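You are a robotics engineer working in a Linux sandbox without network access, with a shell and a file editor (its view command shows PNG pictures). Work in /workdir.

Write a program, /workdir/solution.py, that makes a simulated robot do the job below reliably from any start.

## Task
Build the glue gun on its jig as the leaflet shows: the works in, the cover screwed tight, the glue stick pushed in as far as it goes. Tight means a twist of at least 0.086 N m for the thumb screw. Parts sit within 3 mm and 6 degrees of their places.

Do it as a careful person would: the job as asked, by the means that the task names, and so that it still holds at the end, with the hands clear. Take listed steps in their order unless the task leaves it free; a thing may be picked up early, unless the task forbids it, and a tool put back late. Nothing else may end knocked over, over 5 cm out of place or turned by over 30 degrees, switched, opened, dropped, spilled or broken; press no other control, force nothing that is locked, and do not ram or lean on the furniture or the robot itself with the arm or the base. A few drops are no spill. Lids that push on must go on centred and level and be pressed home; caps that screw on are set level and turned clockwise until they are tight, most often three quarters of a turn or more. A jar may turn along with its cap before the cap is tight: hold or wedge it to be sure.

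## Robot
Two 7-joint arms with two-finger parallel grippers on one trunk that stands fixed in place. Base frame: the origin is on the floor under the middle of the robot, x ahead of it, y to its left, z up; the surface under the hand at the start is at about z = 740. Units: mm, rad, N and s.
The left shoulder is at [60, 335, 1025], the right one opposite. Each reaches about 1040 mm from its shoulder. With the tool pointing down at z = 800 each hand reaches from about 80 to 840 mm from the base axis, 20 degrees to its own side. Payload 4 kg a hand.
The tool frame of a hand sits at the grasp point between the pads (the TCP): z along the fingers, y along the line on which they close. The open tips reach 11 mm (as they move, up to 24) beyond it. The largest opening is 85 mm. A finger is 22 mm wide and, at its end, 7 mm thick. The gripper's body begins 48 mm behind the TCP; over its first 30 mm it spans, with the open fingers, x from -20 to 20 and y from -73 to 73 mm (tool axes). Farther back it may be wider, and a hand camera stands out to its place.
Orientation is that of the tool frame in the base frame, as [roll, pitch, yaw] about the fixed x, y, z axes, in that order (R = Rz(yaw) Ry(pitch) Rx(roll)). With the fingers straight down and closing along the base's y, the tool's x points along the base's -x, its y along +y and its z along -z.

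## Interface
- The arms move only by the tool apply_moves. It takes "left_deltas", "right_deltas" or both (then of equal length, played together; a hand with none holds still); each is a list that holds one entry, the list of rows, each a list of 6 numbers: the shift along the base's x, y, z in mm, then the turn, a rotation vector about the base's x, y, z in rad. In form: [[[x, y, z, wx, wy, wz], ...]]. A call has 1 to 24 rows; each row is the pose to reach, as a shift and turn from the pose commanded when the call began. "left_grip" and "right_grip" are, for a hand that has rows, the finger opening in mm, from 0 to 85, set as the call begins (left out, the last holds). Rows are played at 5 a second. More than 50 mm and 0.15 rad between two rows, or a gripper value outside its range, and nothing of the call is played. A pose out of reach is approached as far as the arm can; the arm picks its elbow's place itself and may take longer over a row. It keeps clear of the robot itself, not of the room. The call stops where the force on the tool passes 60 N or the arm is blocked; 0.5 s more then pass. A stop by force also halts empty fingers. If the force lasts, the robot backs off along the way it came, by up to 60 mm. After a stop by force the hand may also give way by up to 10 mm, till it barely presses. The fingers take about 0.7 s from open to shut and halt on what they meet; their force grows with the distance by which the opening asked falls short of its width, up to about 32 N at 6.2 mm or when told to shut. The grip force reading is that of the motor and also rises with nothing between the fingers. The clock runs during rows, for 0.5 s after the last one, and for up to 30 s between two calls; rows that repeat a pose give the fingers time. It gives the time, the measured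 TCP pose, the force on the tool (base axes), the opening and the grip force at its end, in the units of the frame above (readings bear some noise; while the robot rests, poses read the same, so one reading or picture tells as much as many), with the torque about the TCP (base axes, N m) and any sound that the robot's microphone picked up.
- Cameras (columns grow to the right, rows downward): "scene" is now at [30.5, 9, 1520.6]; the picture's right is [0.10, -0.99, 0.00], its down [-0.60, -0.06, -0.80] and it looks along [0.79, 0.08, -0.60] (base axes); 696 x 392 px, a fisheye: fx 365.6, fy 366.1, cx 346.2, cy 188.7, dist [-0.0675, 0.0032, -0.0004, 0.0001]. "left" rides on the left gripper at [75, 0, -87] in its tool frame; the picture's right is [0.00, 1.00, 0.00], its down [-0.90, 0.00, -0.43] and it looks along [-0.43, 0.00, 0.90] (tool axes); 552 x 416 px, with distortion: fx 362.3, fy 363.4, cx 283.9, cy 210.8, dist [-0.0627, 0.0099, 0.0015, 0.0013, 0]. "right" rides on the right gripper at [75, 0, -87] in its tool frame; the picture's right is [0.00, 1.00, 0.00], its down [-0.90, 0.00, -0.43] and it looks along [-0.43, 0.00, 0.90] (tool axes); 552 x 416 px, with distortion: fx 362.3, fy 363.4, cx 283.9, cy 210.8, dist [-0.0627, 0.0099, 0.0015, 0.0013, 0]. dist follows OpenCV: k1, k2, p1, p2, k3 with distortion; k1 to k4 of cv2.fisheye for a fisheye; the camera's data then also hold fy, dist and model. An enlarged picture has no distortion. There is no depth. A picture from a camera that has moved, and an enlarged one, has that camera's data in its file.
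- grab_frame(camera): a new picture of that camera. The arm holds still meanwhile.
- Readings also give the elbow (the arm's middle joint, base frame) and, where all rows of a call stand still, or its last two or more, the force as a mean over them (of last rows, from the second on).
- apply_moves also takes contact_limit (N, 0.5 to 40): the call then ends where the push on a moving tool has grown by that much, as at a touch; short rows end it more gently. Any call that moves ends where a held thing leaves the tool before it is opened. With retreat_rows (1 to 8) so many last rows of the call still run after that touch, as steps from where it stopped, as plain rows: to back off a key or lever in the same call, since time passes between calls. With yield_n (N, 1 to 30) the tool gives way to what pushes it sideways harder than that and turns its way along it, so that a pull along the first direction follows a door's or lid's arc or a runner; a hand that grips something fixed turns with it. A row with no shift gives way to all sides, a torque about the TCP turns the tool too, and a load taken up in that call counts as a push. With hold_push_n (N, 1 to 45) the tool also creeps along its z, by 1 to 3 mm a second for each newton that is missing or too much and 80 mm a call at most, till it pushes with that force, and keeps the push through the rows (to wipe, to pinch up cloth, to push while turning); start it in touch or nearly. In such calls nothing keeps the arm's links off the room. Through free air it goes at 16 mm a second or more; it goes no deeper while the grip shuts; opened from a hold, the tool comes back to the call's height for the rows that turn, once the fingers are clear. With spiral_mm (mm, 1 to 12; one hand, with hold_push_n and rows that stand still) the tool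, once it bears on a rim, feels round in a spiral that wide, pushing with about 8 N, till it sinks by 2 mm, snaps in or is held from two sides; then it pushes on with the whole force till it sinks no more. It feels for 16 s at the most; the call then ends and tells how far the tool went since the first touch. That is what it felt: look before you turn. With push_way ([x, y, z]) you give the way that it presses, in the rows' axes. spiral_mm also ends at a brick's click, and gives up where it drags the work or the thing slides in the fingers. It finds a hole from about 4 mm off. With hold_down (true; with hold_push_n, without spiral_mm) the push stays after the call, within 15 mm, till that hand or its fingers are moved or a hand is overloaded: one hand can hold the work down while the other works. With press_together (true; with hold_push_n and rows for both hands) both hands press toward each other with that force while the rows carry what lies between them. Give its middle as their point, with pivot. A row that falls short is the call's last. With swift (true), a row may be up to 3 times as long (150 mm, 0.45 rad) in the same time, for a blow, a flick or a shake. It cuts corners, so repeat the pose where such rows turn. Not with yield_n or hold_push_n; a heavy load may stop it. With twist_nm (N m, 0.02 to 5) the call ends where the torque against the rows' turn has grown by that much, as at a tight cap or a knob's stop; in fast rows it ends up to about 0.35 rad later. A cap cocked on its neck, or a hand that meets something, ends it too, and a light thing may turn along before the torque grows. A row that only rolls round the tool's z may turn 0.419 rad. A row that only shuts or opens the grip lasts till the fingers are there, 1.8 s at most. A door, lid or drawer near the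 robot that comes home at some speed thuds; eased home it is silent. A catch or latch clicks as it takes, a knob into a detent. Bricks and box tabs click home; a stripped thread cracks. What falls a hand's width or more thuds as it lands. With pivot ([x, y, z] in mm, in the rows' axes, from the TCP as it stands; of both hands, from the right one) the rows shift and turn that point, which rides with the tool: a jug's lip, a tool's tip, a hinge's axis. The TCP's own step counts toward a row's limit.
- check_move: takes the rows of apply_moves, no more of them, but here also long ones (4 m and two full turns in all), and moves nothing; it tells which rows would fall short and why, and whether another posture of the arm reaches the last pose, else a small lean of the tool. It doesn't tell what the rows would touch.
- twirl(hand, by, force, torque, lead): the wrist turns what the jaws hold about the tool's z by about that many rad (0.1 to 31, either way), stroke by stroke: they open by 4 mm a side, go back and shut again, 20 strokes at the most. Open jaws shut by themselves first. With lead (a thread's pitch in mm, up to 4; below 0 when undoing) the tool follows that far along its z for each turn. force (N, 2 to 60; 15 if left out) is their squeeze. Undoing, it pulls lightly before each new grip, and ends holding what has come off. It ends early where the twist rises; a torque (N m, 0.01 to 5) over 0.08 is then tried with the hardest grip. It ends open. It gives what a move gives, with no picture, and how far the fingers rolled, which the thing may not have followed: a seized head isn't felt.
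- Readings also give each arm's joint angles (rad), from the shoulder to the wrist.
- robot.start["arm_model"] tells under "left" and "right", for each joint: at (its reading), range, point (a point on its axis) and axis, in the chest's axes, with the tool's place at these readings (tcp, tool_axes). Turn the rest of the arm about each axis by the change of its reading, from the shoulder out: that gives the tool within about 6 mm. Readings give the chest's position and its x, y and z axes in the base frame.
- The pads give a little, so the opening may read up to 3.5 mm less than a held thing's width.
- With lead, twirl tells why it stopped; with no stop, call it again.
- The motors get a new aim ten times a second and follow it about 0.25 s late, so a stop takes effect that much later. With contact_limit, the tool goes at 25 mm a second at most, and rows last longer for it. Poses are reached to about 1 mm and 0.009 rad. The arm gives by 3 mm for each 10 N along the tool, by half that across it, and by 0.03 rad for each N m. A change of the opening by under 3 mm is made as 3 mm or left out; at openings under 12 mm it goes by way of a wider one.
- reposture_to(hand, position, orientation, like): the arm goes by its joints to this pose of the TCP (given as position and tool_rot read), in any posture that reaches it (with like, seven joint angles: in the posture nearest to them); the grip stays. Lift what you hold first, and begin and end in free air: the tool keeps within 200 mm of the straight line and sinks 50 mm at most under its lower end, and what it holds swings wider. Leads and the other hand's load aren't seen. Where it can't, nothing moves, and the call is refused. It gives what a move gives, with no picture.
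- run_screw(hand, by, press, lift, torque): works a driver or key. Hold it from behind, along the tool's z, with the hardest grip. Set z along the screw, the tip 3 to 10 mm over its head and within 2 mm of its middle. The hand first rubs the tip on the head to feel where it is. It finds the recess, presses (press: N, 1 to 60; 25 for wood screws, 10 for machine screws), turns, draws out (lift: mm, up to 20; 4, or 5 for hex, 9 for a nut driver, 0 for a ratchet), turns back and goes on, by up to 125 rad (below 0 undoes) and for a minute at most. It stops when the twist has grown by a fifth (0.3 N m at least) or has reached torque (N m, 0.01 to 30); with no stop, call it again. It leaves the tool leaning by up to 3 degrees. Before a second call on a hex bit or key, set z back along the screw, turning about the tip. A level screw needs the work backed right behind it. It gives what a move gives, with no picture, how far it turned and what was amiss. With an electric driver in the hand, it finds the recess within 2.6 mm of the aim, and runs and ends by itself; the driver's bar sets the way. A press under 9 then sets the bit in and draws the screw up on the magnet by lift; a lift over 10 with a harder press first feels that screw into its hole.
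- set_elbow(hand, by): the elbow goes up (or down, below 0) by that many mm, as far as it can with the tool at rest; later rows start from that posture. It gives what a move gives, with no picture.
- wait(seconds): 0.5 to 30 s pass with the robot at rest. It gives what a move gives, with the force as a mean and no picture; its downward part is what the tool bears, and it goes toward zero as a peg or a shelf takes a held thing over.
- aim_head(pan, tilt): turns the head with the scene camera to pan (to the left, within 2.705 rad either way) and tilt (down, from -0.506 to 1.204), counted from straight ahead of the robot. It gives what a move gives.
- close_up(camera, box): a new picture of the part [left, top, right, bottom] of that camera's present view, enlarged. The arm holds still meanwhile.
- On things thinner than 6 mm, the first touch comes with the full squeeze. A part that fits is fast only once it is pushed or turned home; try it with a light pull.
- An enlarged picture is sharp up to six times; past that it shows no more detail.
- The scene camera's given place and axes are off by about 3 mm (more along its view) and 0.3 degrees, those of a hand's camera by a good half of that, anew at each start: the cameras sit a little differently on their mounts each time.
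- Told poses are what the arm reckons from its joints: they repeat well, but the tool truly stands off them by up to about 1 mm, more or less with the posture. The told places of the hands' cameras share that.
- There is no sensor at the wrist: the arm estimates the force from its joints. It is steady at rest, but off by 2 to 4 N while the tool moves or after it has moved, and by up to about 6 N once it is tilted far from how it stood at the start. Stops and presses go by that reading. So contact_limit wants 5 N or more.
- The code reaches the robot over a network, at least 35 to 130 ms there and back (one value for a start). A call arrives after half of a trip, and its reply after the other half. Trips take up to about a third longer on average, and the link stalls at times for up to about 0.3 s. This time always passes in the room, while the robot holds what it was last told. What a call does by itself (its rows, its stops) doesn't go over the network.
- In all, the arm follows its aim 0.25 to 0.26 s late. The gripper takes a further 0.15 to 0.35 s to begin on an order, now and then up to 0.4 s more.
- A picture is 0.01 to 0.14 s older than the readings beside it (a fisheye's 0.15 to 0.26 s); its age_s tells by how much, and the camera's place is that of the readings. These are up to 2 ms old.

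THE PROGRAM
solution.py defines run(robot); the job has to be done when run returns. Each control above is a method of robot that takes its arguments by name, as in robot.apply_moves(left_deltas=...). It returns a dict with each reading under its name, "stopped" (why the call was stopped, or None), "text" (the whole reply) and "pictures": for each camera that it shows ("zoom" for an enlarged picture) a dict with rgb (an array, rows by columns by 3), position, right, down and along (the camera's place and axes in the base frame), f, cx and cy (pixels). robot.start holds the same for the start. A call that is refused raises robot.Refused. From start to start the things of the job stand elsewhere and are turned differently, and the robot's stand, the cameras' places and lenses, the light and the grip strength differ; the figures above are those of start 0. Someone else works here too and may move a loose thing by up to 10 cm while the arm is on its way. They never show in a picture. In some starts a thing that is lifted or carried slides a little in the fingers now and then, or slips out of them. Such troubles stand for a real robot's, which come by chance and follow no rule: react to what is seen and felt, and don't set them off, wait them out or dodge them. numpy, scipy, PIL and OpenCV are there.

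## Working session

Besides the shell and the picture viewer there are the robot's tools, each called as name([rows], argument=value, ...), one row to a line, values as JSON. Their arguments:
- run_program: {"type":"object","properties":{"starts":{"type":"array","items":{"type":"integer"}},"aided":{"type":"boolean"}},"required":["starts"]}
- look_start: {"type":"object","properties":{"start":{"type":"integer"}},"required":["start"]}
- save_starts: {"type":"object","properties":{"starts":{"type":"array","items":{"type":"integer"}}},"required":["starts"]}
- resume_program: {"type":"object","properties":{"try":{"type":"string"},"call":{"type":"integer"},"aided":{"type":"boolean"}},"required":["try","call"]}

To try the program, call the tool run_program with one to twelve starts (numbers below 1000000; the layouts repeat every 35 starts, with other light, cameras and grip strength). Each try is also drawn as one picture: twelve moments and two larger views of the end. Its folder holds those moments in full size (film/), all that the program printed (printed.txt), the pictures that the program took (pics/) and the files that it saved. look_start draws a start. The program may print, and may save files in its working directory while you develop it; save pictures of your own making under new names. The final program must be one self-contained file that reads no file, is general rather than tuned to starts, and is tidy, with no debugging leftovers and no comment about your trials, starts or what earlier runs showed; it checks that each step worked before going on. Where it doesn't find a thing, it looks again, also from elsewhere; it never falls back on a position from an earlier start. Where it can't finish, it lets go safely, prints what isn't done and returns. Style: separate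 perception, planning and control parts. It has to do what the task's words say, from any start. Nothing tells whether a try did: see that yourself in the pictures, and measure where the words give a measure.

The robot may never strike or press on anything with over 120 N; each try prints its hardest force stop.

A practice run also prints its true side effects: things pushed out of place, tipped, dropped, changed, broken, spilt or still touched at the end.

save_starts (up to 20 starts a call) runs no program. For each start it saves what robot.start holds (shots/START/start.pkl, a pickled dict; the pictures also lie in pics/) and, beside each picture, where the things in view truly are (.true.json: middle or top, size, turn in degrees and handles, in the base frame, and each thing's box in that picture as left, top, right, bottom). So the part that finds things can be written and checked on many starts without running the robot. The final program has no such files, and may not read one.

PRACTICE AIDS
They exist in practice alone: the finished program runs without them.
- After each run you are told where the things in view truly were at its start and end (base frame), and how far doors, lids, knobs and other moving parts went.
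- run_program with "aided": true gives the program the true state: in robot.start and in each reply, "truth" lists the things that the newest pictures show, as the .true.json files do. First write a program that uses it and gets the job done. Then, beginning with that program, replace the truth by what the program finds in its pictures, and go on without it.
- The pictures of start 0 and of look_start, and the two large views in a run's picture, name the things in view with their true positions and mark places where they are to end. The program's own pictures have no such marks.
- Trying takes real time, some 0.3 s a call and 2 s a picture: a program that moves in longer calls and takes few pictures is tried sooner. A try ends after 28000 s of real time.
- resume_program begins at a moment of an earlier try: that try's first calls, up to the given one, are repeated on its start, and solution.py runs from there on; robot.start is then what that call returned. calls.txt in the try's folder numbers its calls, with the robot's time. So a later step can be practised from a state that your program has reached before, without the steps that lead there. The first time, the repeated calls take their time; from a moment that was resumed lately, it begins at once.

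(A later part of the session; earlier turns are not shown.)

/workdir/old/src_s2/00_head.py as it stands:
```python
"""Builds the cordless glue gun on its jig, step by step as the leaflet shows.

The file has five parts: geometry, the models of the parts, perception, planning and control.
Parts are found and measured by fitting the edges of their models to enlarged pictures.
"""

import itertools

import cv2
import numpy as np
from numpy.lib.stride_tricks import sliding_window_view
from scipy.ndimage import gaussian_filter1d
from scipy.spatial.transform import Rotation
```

View /tmp/a.png

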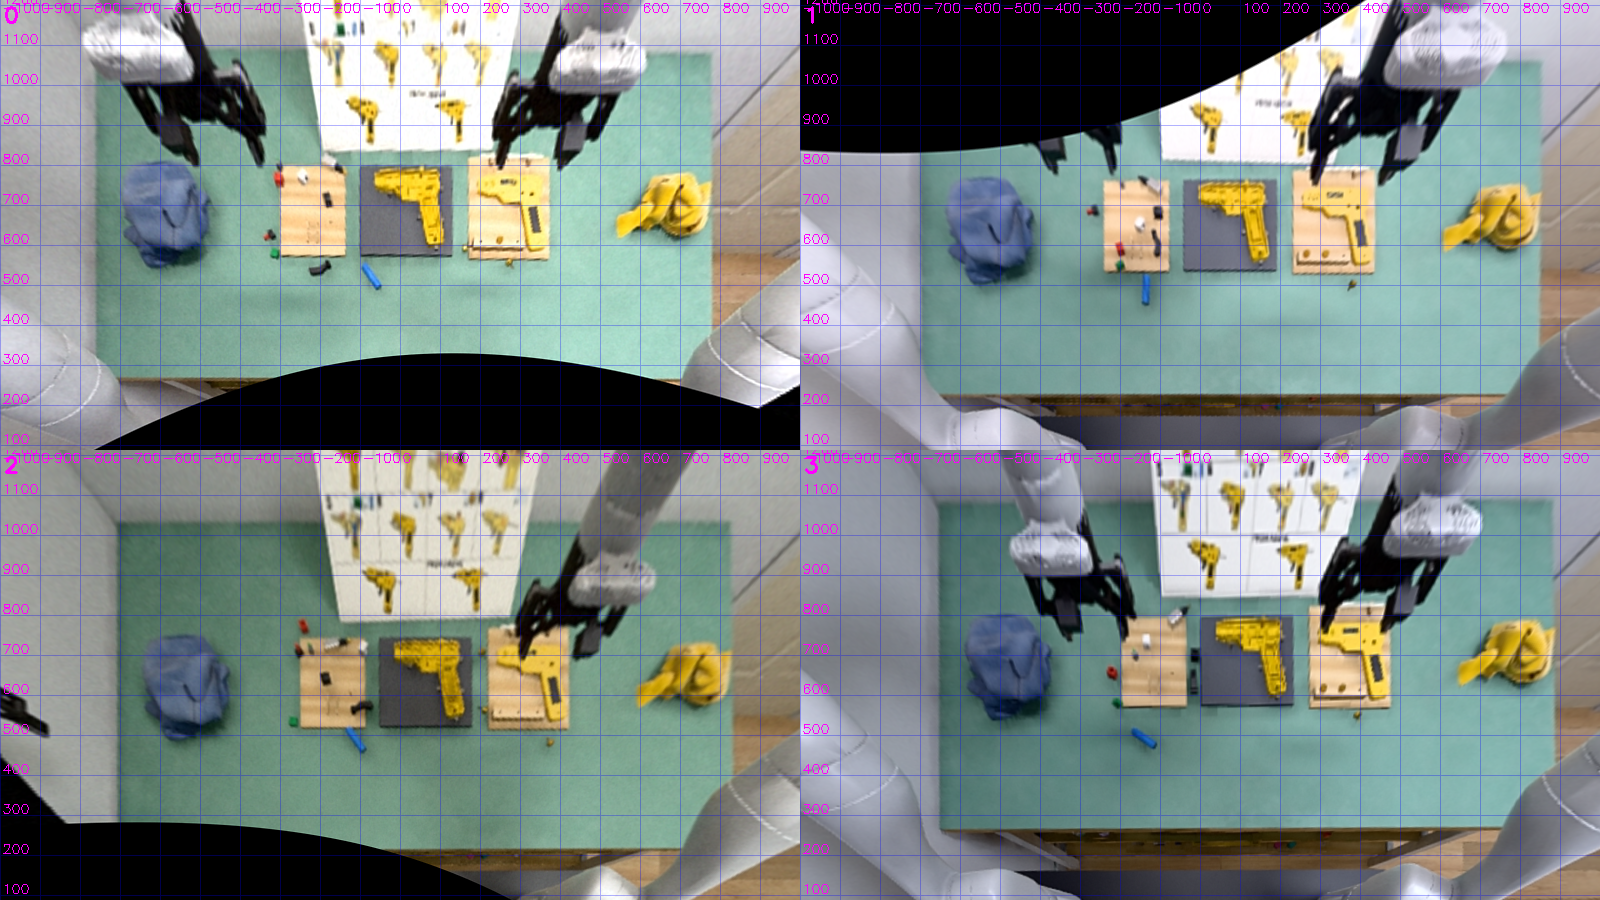

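```bash
cd /workdir && ls -la src dev && cat src/00_head.py src/10_geometry.py
```

```text
dev:
total 116
drwxr-xr-x  2 agent agent 4096 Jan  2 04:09 .
drwxr-xr-x 11 agent agent 4096 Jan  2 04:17 ..
-rw-r--r--  1 agent agent 3353 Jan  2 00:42 base0.py
-rwxr-xr-x  1 agent agent  153 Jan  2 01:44 build.sh
-rw-r--r--  1 agent agent 2727 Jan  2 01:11 fit_fing.py
-rw-r--r--  1 agent agent 2590 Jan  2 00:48 fit_h1.py
-rw-r--r--  1 agent agent 3258 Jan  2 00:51 fit_housing.py
-rw-r--r--  1 agent agent 4238 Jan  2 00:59 fit_parts.py
-rw-r--r--  1 agent agent 3670 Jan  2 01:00 fit_right.py
-rw-r--r--  1 agent agent 6629 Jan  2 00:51 fitlib.py
-rw-r--r--  1 agent agent  734 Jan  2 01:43 lib.py
-rw-r--r--  1 agent agent  566 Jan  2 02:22 show.py
-rw-r--r--  1 agent agent  646 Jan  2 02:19 t.py
-rw-r--r--  1 agent agent 1319 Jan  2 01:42 truths.py
-rw-r--r--  1 agent agent 2842 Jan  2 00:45 vz.py
-rw-r--r--  1 agent agent 1063 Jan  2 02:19 x1.py
-rw-r--r--  1 agent agent 2887 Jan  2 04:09 x10.py
-rw-r--r--  1 agent agent 3289 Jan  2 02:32 x2.py
-rw-r--r--  1 agent agent 1771 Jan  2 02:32 x2h.py
-rw-r--r--  1 agent agent 2679 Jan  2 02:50 x3.py
-rw-r--r--  1 agent agent  652 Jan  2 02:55 x4.py
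-rw-r--r--  1 agent agent 2169 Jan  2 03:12 x5.py
-rw-r--r--  1 agent agent 2161 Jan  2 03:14 x6.py
-rw-r--r--  1 agent agent  897 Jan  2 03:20 x7.py
-rw-r--r--  1 agent agent 1322 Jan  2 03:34 x8.py
-rw-r--r--  1 agent agent 1949 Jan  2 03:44 x9.py
-rw-r--r--  1 agent agent 2781 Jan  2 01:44 x_common.py

src:
total 52
drwxr-xr-x  2 agent agent 4096 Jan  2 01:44 .
drwxr-xr-x 11 agent agent 4096 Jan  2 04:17 ..
-rw-r--r--  1 agent agent  548 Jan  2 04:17 00_head.py
-rw-r--r--  1 agent agent 9858 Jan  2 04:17 10_geometry.py
-rw-r--r--  1 agent agent 7098 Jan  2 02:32 20_models.py
-rw-r--r--  1 agent agent 5643 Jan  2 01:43 30_vision.py
-rw-r--r--  1 agent agent  915 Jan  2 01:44 50_planning.py
-rw-r--r--  1 agent agent 4326 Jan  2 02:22 60_control.py
"""Builds the cordless glue gun on its jig, step by step as the leaflet shows.

The file has these parts: geometry, the models of the things, perception, planning, control
and the job. Things are found and measured by fitting the edges of their models to pictures.
"""

import itertools
from collections import namedtuple
from functools import cached_property, lru_cache

import cv2
import numpy as np
from numpy.lib.stride_tricks import sliding_window_view
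from scipy.ndimage import gaussian_filter1d
from scipy.spatial.transform import Rotation

# ======================================================================================
# Geometry: poses are 4x4 matrices, lengths are in mm
# ======================================================================================

X, Y, Z = np.eye(3)


def unit(v):
    v = np.asarray(v, float)
    return v / (np.linalg.norm(v, axis=-1, keepdims=True) + 1e-12)


def rot(vector):
    return cv2.Rodrigues(np.asarray(vector, float))[0]


def rot_vector(R):
    return Rotation.from_matrix(R).as_rotvec()


def pose(R=None, p=(0, 0, 0)):
    T = np.eye(4)
    if R is not None:
        T[:3, :3] = R
    T[:3, 3] = p
    return T


def shift(x=0.0, y=0.0, z=0.0):
    return pose(None, (x, y, z))


def turn(axis, degrees):
    return pose(rot(np.asarray(axis, float) * np.radians(degrees)))


def inverse(T):
    return pose(T[:3, :3].T, -T[:3, :3].T @ T[:3, 3])


def apply(T, points):
    return np.asarray(points, float) @ T[:3, :3].T + T[:3, 3]


def apply_all(poses, points):
    return points @ poses[:, :3, :3].transpose(0, 2, 1) + poses[:, None, :3, 3]


def moved(T, vector):
    """T shifted along the axes of its parent frame."""
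    return shift(*vector) @ T


def nudged(T, step):
    """T shifted by step[:3] and turned by step[3:] about its own origin, in parent axes."""
    return pose(rot(step[3:]) @ T[:3, :3], T[:3, 3] + step[:3])


def difference(A, B):
    """The step that nudges B to A."""
    return np.r_[A[:3, 3] - B[:3, 3], rot_vector(A[:3, :3] @ B[:3, :3].T)]


def gap(A, B):
    """Distance (mm) and angle (degrees) between two poses."""
    d = difference(A, B)
    return np.linalg.norm(d[:3]), np.degrees(np.linalg.norm(d[3:]))


def tipped(start, end):
    """The smallest turn that takes one direction to another."""
    axis = np.cross(start, end)
    angle = np.arctan2(np.linalg.norm(axis), np.dot(start, end))
    return pose(rot(angle * (unit(axis) if np.linalg.norm(axis) > 1e-9 else across(start))))


def across(axis):
    return unit(np.cross(axis, X if abs(axis[0]) < 0.9 else Y))


def levelled(T):
    return nudged(T, np.r_[0, 0, 0, rot_vector(tipped(T[:3, 2], Z)[:3, :3])])


def wrapped(degrees, middle=0.0):
    return middle + (degrees - middle + 180) % 360 - 180


class Solid:
    """A convex body spanned by two rings of corners and grown by a rounding radius."""

    def __init__(self, low, high, radius, colour):
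        n = len(low)
        i, j = np.arange(n), (np.arange(n) + 1) % n
        self.corners = np.vstack([low, high])
        self.radius, self.colour = radius, colour
        self.centre = self.corners.mean(0)
        self.reach = np.linalg.norm(self.corners - self.centre, axis=1).max() + radius
        cap = np.cross(low - low.mean(0), low[j] - low.mean(0)).sum(0)
        normals = unit(np.vstack([np.cross(low[j] - low, high - low), cap, cap]))
        anchors = np.vstack([low, low[0], high[0]])
        self.normals = normals * np.sign(((anchors - self.centre) * normals).sum(1))[:, None]
        self.offsets = (anchors * self.normals).sum(1) + radius
        self.edges = np.vstack([np.c_[i, j], np.c_[i + n, j + n], np.c_[j, j + n]])
        self.faces = np.vstack([np.c_[i, i * 0 + n], np.c_[i, i * 0 + n + 1], np.c_[i, j]])

    def distance(self, points):
        """Signed distance, underestimated off edges and corners."""
        return (points @ self.normals.T - self.offsets).max(-1)

    def hides(self, points, eye, margin):
        """Whether the body, grown by margin, lies between each point and the eye."""
        above = points @ self.normals.T - self.offsets - margin
        rate = (eye - points) @ self.normals.T
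        at = -above / np.where(np.abs(rate) < 1e-9, 1e-9, rate)
        enter = np.where(rate <= -1e-9, at, 0).max(1)
        return enter < np.where(rate > -1e-9, at, 1).min(1)


def prism(outline, z0, z1, colour, radius=0.0, frame=np.eye(4)):
    """A convex outline (counter-clockwise) drawn out from z0 to z1."""
    outline = np.asarray(outline, float)
    along = unit(np.roll(outline, -1, 0) - outline)
    inward = np.c_[-along[:, 1], along[:, 0]]
    before = np.roll(inward, 1, 0)
    core = outline + radius * (inward + before) / (1 + (inward * before).sum(1))[:, None]
    rings = [apply(frame, np.c_[core, np.full(len(core), z)]) for z in (z0 + radius, z1 - radius)]
    return Solid(*rings, radius, colour)


def box(xs, ys, zs, colour, radius=0.0, frame=np.eye(4)):
    outline = [(xs[0], ys[0]), (xs[1], ys[0]), (xs[1], ys[1]), (xs[0], ys[1])]
    return prism(outline, *zs, colour, radius, frame)


def circle(centre, axis, diameter, sides=24):
    axis = unit(axis)
    u = across(axis)
    angle = np.arange(sides)[:, None] * 2 * np.pi / sides
    ring = np.cos(angle) * u + np.sin(angle) * np.cross(axis, u)
    return np.asarray(centre, float) + ring * diameter / (1 + np.cos(np.pi / sides))


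def rod(start, end, diameter, colour, radius=0.0, end_diameter=None, sides=24):
    """A cylinder or a cone."""
    start, end = np.asarray(start, float), np.asarray(end, float)
    axis = unit(end - start)
    low = circle(start + axis * radius, axis, diameter - 2 * radius, sides)
    high = circle(end - axis * radius, axis, (end_diameter or diameter) - 2 * radius, sides)
    return Solid(low, high, radius, colour)


class Mark:
    """A closed line on a face: the rim of a hole or the border of a label."""

    def __init__(self, outline, normal):
        self.outline, self.normal = np.asarray(outline, float), unit(normal)


def hole(centre, normal, diameter):
    return Mark(circle(centre, normal, diameter), normal)


class Shape:
    """Solids and marks, with the points on their edges that a picture can show."""

    def __init__(self, solids, marks=(), spacing=1.5):
        self.solids, self.marks = list(solids), list(marks)
        rows = []
        for k, s in enumerate(self.solids):
            count = len(s.edges)
            rows.append(np.c_[s.corners[s.edges[:, 0]], s.corners[s.edges[:, 1]],
                              s.normals[s.faces[:, 0]], s.normals[s.faces[:, 1]],
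                              np.full(count, s.radius), np.full(count, k)])
        for m in self.marks:
            count = len(m.outline)
            rows.append(np.c_[m.outline, np.roll(m.outline, -1, 0), np.tile(m.normal, (count, 2)),
                              np.zeros(count), np.full(count, -1)])
        rows = np.vstack(rows)
        self.start, self.span = rows[:, :3], rows[:, 3:6] - rows[:, :3]
        self.left, self.right = rows[:, 6:9], rows[:, 9:12]
        self.radius, self.owner = rows[:, 12], rows[:, 13].astype(int)
        self.sharp = ((self.left * self.right).sum(1) < 0.85) | (self.owner < 0)
        counts = np.maximum(1, np.round(np.linalg.norm(self.span, axis=1) / spacing)).astype(int)
        self.edge = np.repeat(np.arange(len(rows)), counts)
        self.fraction = np.concatenate([(np.arange(c) + 0.5) / c for c in counts])
        self.corners = np.vstack([s.corners for s in self.solids])
        self.radii = np.concatenate([np.full(len(s.corners), s.radius) for s in self.solids])
        self._drop_seams()
        self.centre = (self.points.min(0) + self.points.max(0)) / 2
        self.reach = np.linalg.norm(self.points - self.centre, axis=1).max()

    def _drop_seams(self):
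        """Leave out the edges that lie in or on another solid of the same colour."""
        edge = self.edge
        points = (self.start[edge] + self.span[edge] * self.fraction[:, None]
                  + unit(self.left[edge] + self.right[edge]) * self.radius[edge, None])
        colours = np.array([s.colour for s in self.solids] + [""])[self.owner[edge]]
        buried = np.zeros(len(edge), bool)
        for k, s in enumerate(self.solids):
            buried |= (self.owner[edge] != k) & (colours == s.colour) & (s.distance(points) < 0.05)
        self.edge, self.fraction = edge[~buried], self.fraction[~buried]
        self.points = points[~buried]

    def bottom(self, T):
        return (apply(T, self.corners)[:, 2] - self.radii).min()

    def hides(self, points, eye, margin=0.0, owner=None):
        hidden = np.zeros(len(points), bool)
        rays = unit(points - eye)
        for k, s in enumerate(self.solids):
            offset = s.centre - eye
            near = offset @ offset - (rays @ offset) ** 2 < (s.reach + max(margin, 0)) ** 2
            near &= ~hidden if owner is None else ~hidden & (owner != k)
            if near.any():
                hidden[near] = s.hides(points[near], eye, margin)
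        return hidden

    def edge_points(self, eye, edge, fraction):
        """Points on the rounded edges as seen from the eye, their outward sides and kinds."""
        core = self.start[edge] + self.span[edge] * fraction[:, None]
        left, right, ray = self.left[edge], self.right[edge], unit(eye - core)
        facing_left, facing_right = (left * ray).sum(1), (right * ray).sum(1)
        outline = (facing_left > 0) != (facing_right > 0)
        crease = (np.minimum(facing_left, facing_right) > 0.12) & self.sharp[edge]
        middle, side = unit(left + right), unit(np.cross(self.span[edge], ray))
        side *= np.where((side * middle).sum(1) < 0, -1, 1)[:, None]
        points = core + self.radius[edge, None] * np.where(outline[:, None], side, middle)
        return points, side, outline, crease

    def contour(self, eye, keep=None):
        """Indices, points, outward sides and outline flags of the edge points in sight."""
        points, side, outline, crease = self.edge_points(eye, self.edge, self.fraction)
        index = np.flatnonzero((outline | crease) & (True if keep is None else keep(points)))
        owner = self.owner[self.edge[index]]
        lifted = points[index] + 0.15 * unit(eye - points[index])
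        index = index[~self.hides(lifted, eye, 0.02, owner)]
        return index, points[index], side[index], outline[index]
```

```bash
cd /workdir && cat src/20_models.py
```

```text
# ======================================================================================
# Models. The gun's frame: x to the rear, y away from the handle, z up from the jig
# ======================================================================================

TABLE = 740.0
FLOOR, WALL_TOP, BOSS_TOP, COVER_TOP, BORE = 4.9, 14.8, 25.5, 29.6, 14.9
OUTLINE = np.array([(-84, -14), (-58, -22), (-36, -22), (-20, -42), (22, -42), (42, -150),
                    (48, -156), (80, -150), (83, -143), (64, -36), (72, -20), (72, 14), (64, 22),
                    (-58, 22), (-84, 14)], float)
PIECES = ([0, 1, 2, 13, 14], [13, 2, 9, 10, 11, 12], [2, 3, 4, 9], [4, 5, 6, 7, 8, 9])
BOSSES = ((-26, -21.5), (28, 13.5), (62.4, -141.6))
PIN = (-4, -31)
PEGS = ((-48.5, -27), (77, -13), (24, -85), (79, -91), (64.5, -158), (-47, 27), (41, 27))
RACK_HOLES = ((-75, -95), (-30, -95), (15, -95))
RACK_TOP = 16.0
# x, y, turn, length, width, height of the side ribs, height of the end ribs
POCKETS = {"heater": (-60, 0, 0, 37, 21.2, 11.3, 7.1),
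           "sleeve": (-27.5, 0, 0, 19, 19, 10.3, 10.3),
           "carriage": (4, 0, 0, 17, 23, 10.3, 10.3),
           "guide": (54, 0, 0, 23, 19, 10.3, 10.3),
           "pilot light": (23.5, -21, 0, 12, 12, 10.3, 10.3),
           "switch": (47, -24, 0, 19, 13, 10.3, 10.3),
           "cell": (50, -74, 10.5, 19, 66, 13.9, 13.9),
           "charging module": (58.8, -121.6, 10.5, 21, 11, 10.3, 10.3)}


def block(length, width, height, colour, radius):
    return box((-length / 2, length / 2), (-width / 2, width / 2), (-height / 2, height / 2),
               colour, radius)


def label(x, y, length, width, degrees=0.0):
    corners = np.array([(-1, -1, 0), (1, -1, 0), (1, 1, 0), (-1, 1, 0)]) * (length, width, 0) / 2
    return Mark(apply(shift(x, y) @ turn(Z, degrees), corners), Z)


def housing_shape():
    solids = [prism(OUTLINE[piece], 0, 4.3, "yellow") for piece in PIECES]
    walls = [(OUTLINE[i], OUTLINE[(i + 1) % 15]) for i in range(15) if i not in (3, 10, 14)]
    walls += [(OUTLINE[10], (72, -5)), ((72, 5), OUTLINE[11]),
              (OUTLINE[14], (-84, 8)), ((-84, -8), OUTLINE[0])]
    for start, end in walls:
        dx, dy = np.subtract(end, start)
        frame = shift(*start) @ turn(Z, np.degrees(np.arctan2(dy, dx)))
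        solids.append(box((0, np.hypot(dx, dy)), (0, 2.3), (3, WALL_TOP), "yellow", 0.45, frame))
    for x, y, degrees, length, width, sides, ends in POCKETS.values():
        frame, a, b = shift(x, y) @ turn(Z, degrees), length / 2, width / 2
        for xs, ys, top in (((-a, a), (b, b + 2), sides), ((-a, a), (-b - 2, -b), sides),
                            ((a, a + 2), (-b - 2, b + 2), ends),
                            ((-a - 2, -a), (-b - 2, b + 2), ends)):
            solids.append(box(xs, ys, (3, top), "yellow", 0.45, frame))
    solids += [rod((x, y, 1), (x, y, BOSS_TOP), 9.2, "yellow") for x, y in BOSSES]
    solids += [rod((*PIN, 1), (*PIN, 23.9), 5.1, "yellow"),
               rod((*PIN, 23.9), (*PIN, 24.7), 5.1, "yellow", end_diameter=3.6)]
    return Shape(solids, [hole((x, y, BOSS_TOP), Z, 4.2) for x, y in BOSSES], 2.0)


def jig_shape():
    return Shape([box((-123, 107), (-172, 48), (-12, 0), "slate")]
                 + [rod((x, y, 0), (x, y, 8), 10, "steel", sides=12) for x, y in PEGS], (), 6.0)


def cover_shape():
    marks = [hole((x, y, 0), Z, 5.3) for x, y in BOSSES]
    marks += [hole((23.5, -21, 0), Z, 8.7), label(47, -24, 10.8, 10.8), label(-10, 4, 40, 13),
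              label(52.5, -87.1, 24, 66, 10.5)]
    marks += [label(-70 + 6 * i, 0, 2, 16, -15) for i in range(5)]
    return Shape([prism(OUTLINE[piece], WALL_TOP - COVER_TOP, 0, "yellow") for piece in PIECES],
                 marks, 2.0)


def left_board_shape():
    return Shape([box((-80, 80), (-110, 110), (-8, 0), "wood", 0.5)], (), 3.0)


def right_board_shape():
    solids = [box((-100, 100), (-125, 125), (-8, 0), "wood", 0.5),
              box((-92, 32), (-108, -82), (-1, RACK_TOP), "wood", 0.3)]
    for x in (-45, 45):
        solids.append(box((x - 5, x + 5), (100, 122), (-1, 12), "wood", 0.3))
        solids += [box((x - 5, x + 5), (y - 2.2, y + 2.2), (0, 16), "wood", 0.3)
                   for y in (105.2, 116.8)]
    return Shape(solids, [hole((x, y, RACK_TOP), Z, 5.5) for x, y in RACK_HOLES], 2.0)


def bored_block_shape(length, width, colour):
    return Shape([block(length, width, 20, colour, 1.5)],
                 [hole(X * s * length / 2, X * s, 12) for s in (1, -1)], 1.0)


def heater_shape():
    return Shape([block(36, 20, 20, "steel", 3), rod(-17 * X, -32 * X, 14, "black"),
                  rod(-32 * X, -40 * X, 14, "black", end_diameter=8.8),
                  rod(-40 * X, -51 * X, 8.4, "brass", end_diameter=2.4)], (), 1.2)


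def pilot_shape():
    return Shape([block(11, 11, 19, "grey", 1), rod(8 * Z, 16 * Z, 5, "lime", sides=16),
                  rod(16 * Z, 17 * Z, 5, "lime", end_diameter=3, sides=16)], (), 1.0)


def switch_shape():
    return Shape([block(18, 12, 14, "black", 1), box((-3.5, 3.5), (-3.5, 3.5), (5, 21), "red", 0.7)],
                 (), 1.0)


def trigger_shape():
    lever = ([(-3, 0), (4, -26.5), (17, -20), (4, -2)],
             [(4, -26.5), (-1.5, -44), (4, -50), (13.5, -46), (17, -20)])
    return Shape([rod(-9 * Z, 9 * Z, 13, "black")] + [prism(o, -7, 7, "black", 0.8) for o in lever],
                 [hole(9 * s * Z, s * Z, 5.8) for s in (1, -1)], 1.2)


def cell_shape():
    return Shape([rod(-32.5 * Y, 32.5 * Y, 18, "blue", 0.6)],
                 [hole(32.5 * s * Y, s * Y, 12) for s in (1, -1)], 1.5)


def screw_shape():
    return Shape([rod(-4.5 * Z, 4.5 * Z, 16, "brass", 1.2),
                  rod(-18.5 * Z, -4 * Z, 3.8, "brass", 0.8, sides=16)], (), 1.0)


def stick_shape():
    return Shape([rod(-75 * X, 75 * X, 7, "white", 0.7)], (), 1.5)


def tip_depth(width):
    """How far the finger tips reach beyond the TCP at an opening."""
    return np.sqrt(57.5 ** 2 - (width / 2 - 5.6) ** 2) - 32.55


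def pad_shape(width):
    """The two finger pads in the tool's frame."""
    angle = np.linspace(0, np.pi / 2, 6)
    corner = np.c_[6 + 5 * np.cos(angle), 5 * np.sin(angle) - 5]
    outline = np.vstack([[(-11, -37.5), (11, -37.5)], corner, corner[::-1] * (-1, 1)])
    frame = shift(z=tip_depth(width)) @ turn(X, 90)
    return Shape([prism(outline, y, y + 6.58, "black", 0, frame)
                  for y in (width / 2, -width / 2 - 6.58)], (), 1.0)


def hand_boxes(width):
    """Boxes (x, y and z ranges) that hold the pads, the fingers and the rest of the hand."""
    tip, half = tip_depth(width), width / 2
    boxes = []
    for side, out, front, back in ((11, 6.6, 0, 37.5), (7.5, 12.5, 12, 40), (14, 22, 33, 62),
                                   (20, 32, 43, 75)):
        boxes += [((-side, side), sorted((s * half, s * (half + out))), (tip - back, tip - front))
                  for s in (1, -1)]
    return boxes + [((-20, 20), (-73, 73), (-85, -48)), ((-45, 45), (-45, 45), (-150, -62)),
                    ((45, 105), (-22, 22), (-125, -72)), ((-55, 55), (-55, 55), (-360, -150))]
```

```bash
cd /workdir && cat src/30_vision.py src/50_planning.py src/60_control.py
```

```text
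# ======================================================================================
# Perception: pictures, and fitting models to them
# ======================================================================================

LINEAR = ((np.arange(256) / 255) ** 2.2).astype(np.float32)


class View:
    """An enlarged picture, the pose of its camera, and the things that stand in its way."""

    def __init__(self, picture, correction, slack):
        u, _, v = np.linalg.svd(np.array([picture[k] for k in ("right", "down", "along")]).T)
        self.pose = correction @ pose(u @ v, picture["position"])
        self.focal, self.middle = picture["f"], np.array([picture["cx"], picture["cy"]])
        self.rgb = np.ascontiguousarray(picture["rgb"], np.uint8)
        self.light = cv2.GaussianBlur(LINEAR[self.rgb], (0, 0), 0.6)
        self.size = np.array(self.rgb.shape[1::-1])
        self.slack = np.repeat([slack, slack / 300], 3)
        self.blockers = []

    @property
    def eye(self):
        return self.pose[:3, 3]

    def project(self, points):
        local = (points - self.eye) @ self.pose[:3, :3]
        return self.middle + self.focal * local[..., :2] / np.maximum(local[..., 2:], 1.0)

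    def pixel(self, point):
        """The size of a pixel at a point, in mm."""
        return np.linalg.norm(point - self.eye) / self.focal

    def frames(self, points):
        place = self.project(points)
        return ((place > 3) & (place < self.size - 4)).all(-1)

    def sees(self, points, others=()):
        seen = self.frames(points)
        for shape, T, margin in (*self.blockers, *others):
            back = inverse(T)
            seen[seen] = ~shape.hides(apply(back, points[seen]), apply(back, self.eye), margin)
        return seen

    def sample(self, image, points):
        place = self.project(points).astype(np.float32)
        return cv2.remap(image, place[..., 0], place[..., 1], cv2.INTER_LINEAR,
                         borderMode=cv2.BORDER_REPLICATE)


class Trace:
    """The edge points of a shape that a view shows."""

    def __init__(self, view, shape, T, others=()):
        index, points, side, outline = shape.contour(apply(inverse(T), view.eye),
                                                     lambda p: view.frames(apply(T, p)))
        seen = view.sees(apply(T, points), others)
        edge = shape.edge[index[seen]]
        self.view, self.outline, self.owner = view, outline[seen], shape.owner[edge]
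        self.points, self.side = apply(T, points[seen]), side[seen] @ T[:3, :3].T
        self.along = unit(shape.span[edge]) @ T[:3, :3].T
        self.pixel = view.pixel(self.points.mean(0) if len(edge) else T[:3, 3])

    def edges(self, reach):
        """Offset (mm, outward) and contrast of the likeliest edge within reach of each point."""
        reach = max(reach, 1.5 * self.pixel)
        step = max(self.pixel / 2, reach / 24)
        count = int(np.ceil(reach / step))
        offsets = step * np.arange(-count - 6, count + 7)
        line = self.points[:, None] + self.side[:, None] * offsets[:, None]
        profile = np.mean([self.view.sample(self.view.light, line + self.along[:, None] * 2 * k * step)
                           for k in range(-2, 3)], axis=0)
        slope = gaussian_filter1d(profile, 1.6, axis=1, order=1)
        level = gaussian_filter1d(profile, 4.0, axis=1) + 0.004
        sharp = np.linalg.norm(slope, axis=2)[:, 5:-5]
        contrast = 230 * np.linalg.norm(slope * level ** -0.55, axis=2)[:, 6:-6]
        before, here, after = sharp[:, :-2], sharp[:, 1:-1], sharp[:, 2:]
        offsets = offsets[6:-6]
        merit = np.sqrt(contrast) * np.exp(-(offsets / reach) ** 2) * ((here > before) & (here >= after))
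        best = np.arange(len(merit)), merit.argmax(1)
        bend = np.minimum(before - 2 * here + after, -1e-9)[best]
        offset = offsets[best[1]] + np.clip((before - after)[best] / bend, -1, 1) * step / 2
        return offset, np.where(merit[best] > 0, contrast[best], 0)


def fit(shapes, T, views, spread, reaches, others=()):
    """Refine the pose T, known to within spread, until the model's edges lie on the pictured ones.

    shapes is one shape, or one for each view. Each view may be off by its own slack.
    """
    shapes = shapes if isinstance(shapes, list) else [shapes] * len(views)
    prior, start = np.diag(1 / np.asarray(spread, float) ** 2), T
    own = [np.zeros(6) for _ in views]
    for reach in reaches:
        normal, pull, parts = prior.copy(), prior @ difference(start, T), []
        for shape, view, offset in zip(shapes, views, own):
            trace = Trace(view, shape, nudged(T, offset), others)
            A, b = np.zeros((6, 6)), np.zeros(6)
            if len(trace.points) > 5:
                error, contrast = trace.edges(reach)
                noise = 0.05 + 0.3 * trace.pixel
                weight = np.minimum(contrast / 15, 1) / (1 + (error / max(reach / 3, noise)) ** 2)
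                weight *= np.where(trace.outline, 1, 0.4) * np.where(trace.side[:, 2] < -0.2, 0.5, 1)
                J = np.c_[trace.side, np.cross(trace.points - T[:3, 3], trace.side)]
                weighted = J.T * weight / (8 * noise ** 2)
                H = weighted @ J
                loosen = np.linalg.inv(np.eye(6) + H * view.slack ** 2)
                A, b = loosen @ H, loosen @ (weighted @ error + H @ offset)
            normal, pull = normal + A, pull + b
            parts.append((A, b))
        step = np.linalg.solve(normal, pull)
        own = [view.slack ** 2 * (b - A @ step) for view, (A, b) in zip(views, parts)]
        T = nudged(T, step)
    return T, own


# ======================================================================================
# Planning: hand poses, clearances, grasps and paths
# ======================================================================================

DOWN = np.diag([-1.0, 1.0, -1.0])
CAMERA = np.array([75.0, 0.0, -87.0])


def hand_pose(position, heading, lean=(0.0, 0.0)):
    """The fingers point down, turned by heading (degrees) and then leant by a rotation vector."""
    return pose(rot((*lean, 0)) @ rot(Z * np.radians(heading)) @ DOWN, position)


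def attitude(T):
    """The heading and the lean of a hand pose."""
    axis = np.cross(-Z, T[:3, 2])
    lean = unit(axis) * np.arctan2(np.linalg.norm(axis), -T[2, 2])
    level = rot(-lean) @ T[:3, :3] @ DOWN
    return np.degrees(np.arctan2(level[1, 0], level[0, 0])), lean[:2]


def wrapped(degrees, middle=0.0):
    return middle + (degrees - middle + 180) % 360 - 180


# ======================================================================================
# Control: the arms and their cameras
# ======================================================================================


class Arm:
    def __init__(self, robot, side):
        self.robot, self.side = robot, side
        self.sign = 1 if side == "left" else -1
        self.shoulder = np.array([60.0, 335.0 * self.sign, 1025.0])
        self.mount = np.eye(4)
        self.heading = 0.0
        self.read(robot.start)
        self.aim, self.samples = self.pose, 8

    def read(self, reply):
        turned = Rotation.from_euler("xyz", reply[self.side + "_tool_rot"]).as_matrix()
        self.pose = pose(turned, reply[self.side + "_position"])
        self.width = reply[self.side + "_width"]
        self.force = np.array(reply[self.side + "_wrist_force"])
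        self.heading = wrapped(attitude(self.pose)[0], self.heading)
        self.reply = reply
        return reply

    def bearing(self, T):
        x, y, _ = T[:3, 3] - 310 * T[:3, 2] - self.shoulder
        return np.degrees(np.arctan2(y, x))

    def unwound(self, T):
        return wrapped(attitude(T)[0], self.bearing(T) + 155 * self.sign)

    def line(self, goal, step=45.0):
        heading, lean = attitude(goal)
        heading = wrapped(heading, self.heading)
        if abs(heading - self.heading) > 8:
            heading = self.unwound(goal)
        now, leaning = attitude(self.aim)
        start = np.r_[self.aim[:3, 3], wrapped(now, self.heading), leaning]
        change = np.r_[goal[:3, 3], heading, lean] - start
        angle = abs(np.radians(change[3])) + np.linalg.norm(change[4:])
        count = int(np.ceil(max(np.linalg.norm(change[:3]) / step, angle / 0.135, 0.1)))
        states = [start + change * (i + 1) / count for i in range(count)]
        return [hand_pose(s[:3], s[3], s[4:]) for s in states]

    def resync(self):
        self.aim, self.samples = self.pose, 1

    def follow(self, poses, grip=None, **options):
        for first in range(0, len(poses), 21):
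            part = poses[first:first + 21]
            orders = {self.side + "_deltas": [[difference(T, self.aim).tolist() for T in part]]}
            if grip is not None:
                orders[self.side + "_grip"] = float(grip)
            before = self.aim
            stopped = self.read(self.robot.apply_moves(**orders, **options))["stopped"]
            self.aim = part[-1]
            distance, angle = gap(self.pose, self.aim)
            if stopped and "row's line" in stopped:
                way = difference(self.aim, before)
                share = difference(self.pose, before)[:3] @ way[:3] / (way[:3] @ way[:3] + 1e-9)
                self.aim = nudged(before, way * share)
                self.samples = min(self.samples, 4)
            elif stopped or distance > 3 or angle > 1.5:
                self.resync()
            elif not options:
                self.samples = min(self.samples + 1, 12)
                self.aim = nudged(self.aim, difference(self.pose, self.aim) / self.samples)
            if stopped:
                return stopped
        return None

    def move(self, goal, step=45.0, grip=None, **options):
        return self.follow(self.line(goal, step) + [goal], grip, **options)

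    def jaws(self, width):
        rows = [[0.0] * 6]
        self.read(self.robot.apply_moves(**{self.side + "_deltas": [rows],
                                            self.side + "_grip": float(width)}))

    def look(self, centre, radius):
        back = inverse(self.pose @ self.mount)
        local = (apply(back, centre) - CAMERA) @ np.array([[0, 1, 0], [-.9023, 0, -.4312], [-.4312, 0, .9023]]).T
        xy = local[:2] / local[2]
        r2 = xy @ xy
        u, v = np.array([283.9, 210.8]) + 362.8 * xy * (1 - 0.0627 * r2 + 0.0099 * r2 * r2)
        h = max(35, 362.8 * radius / local[2])
        box_ = [int(max(0, u - h * 1.32)), int(max(0, v - h)), int(min(551, u + h * 1.32)), int(min(415, v + h))]
        reply = self.robot.close_up(camera=self.side, box=box_)
        self.last_look = reply
        view = View(reply["pictures"]["zoom"], self.pose @ self.mount @ inverse(self.pose), 0.2)
        view.blockers = [(Shape([box(*b, "black") for b in hand_boxes(self.width)[:8]], (), 1000), self.pose, 1.0)]
        return view
```

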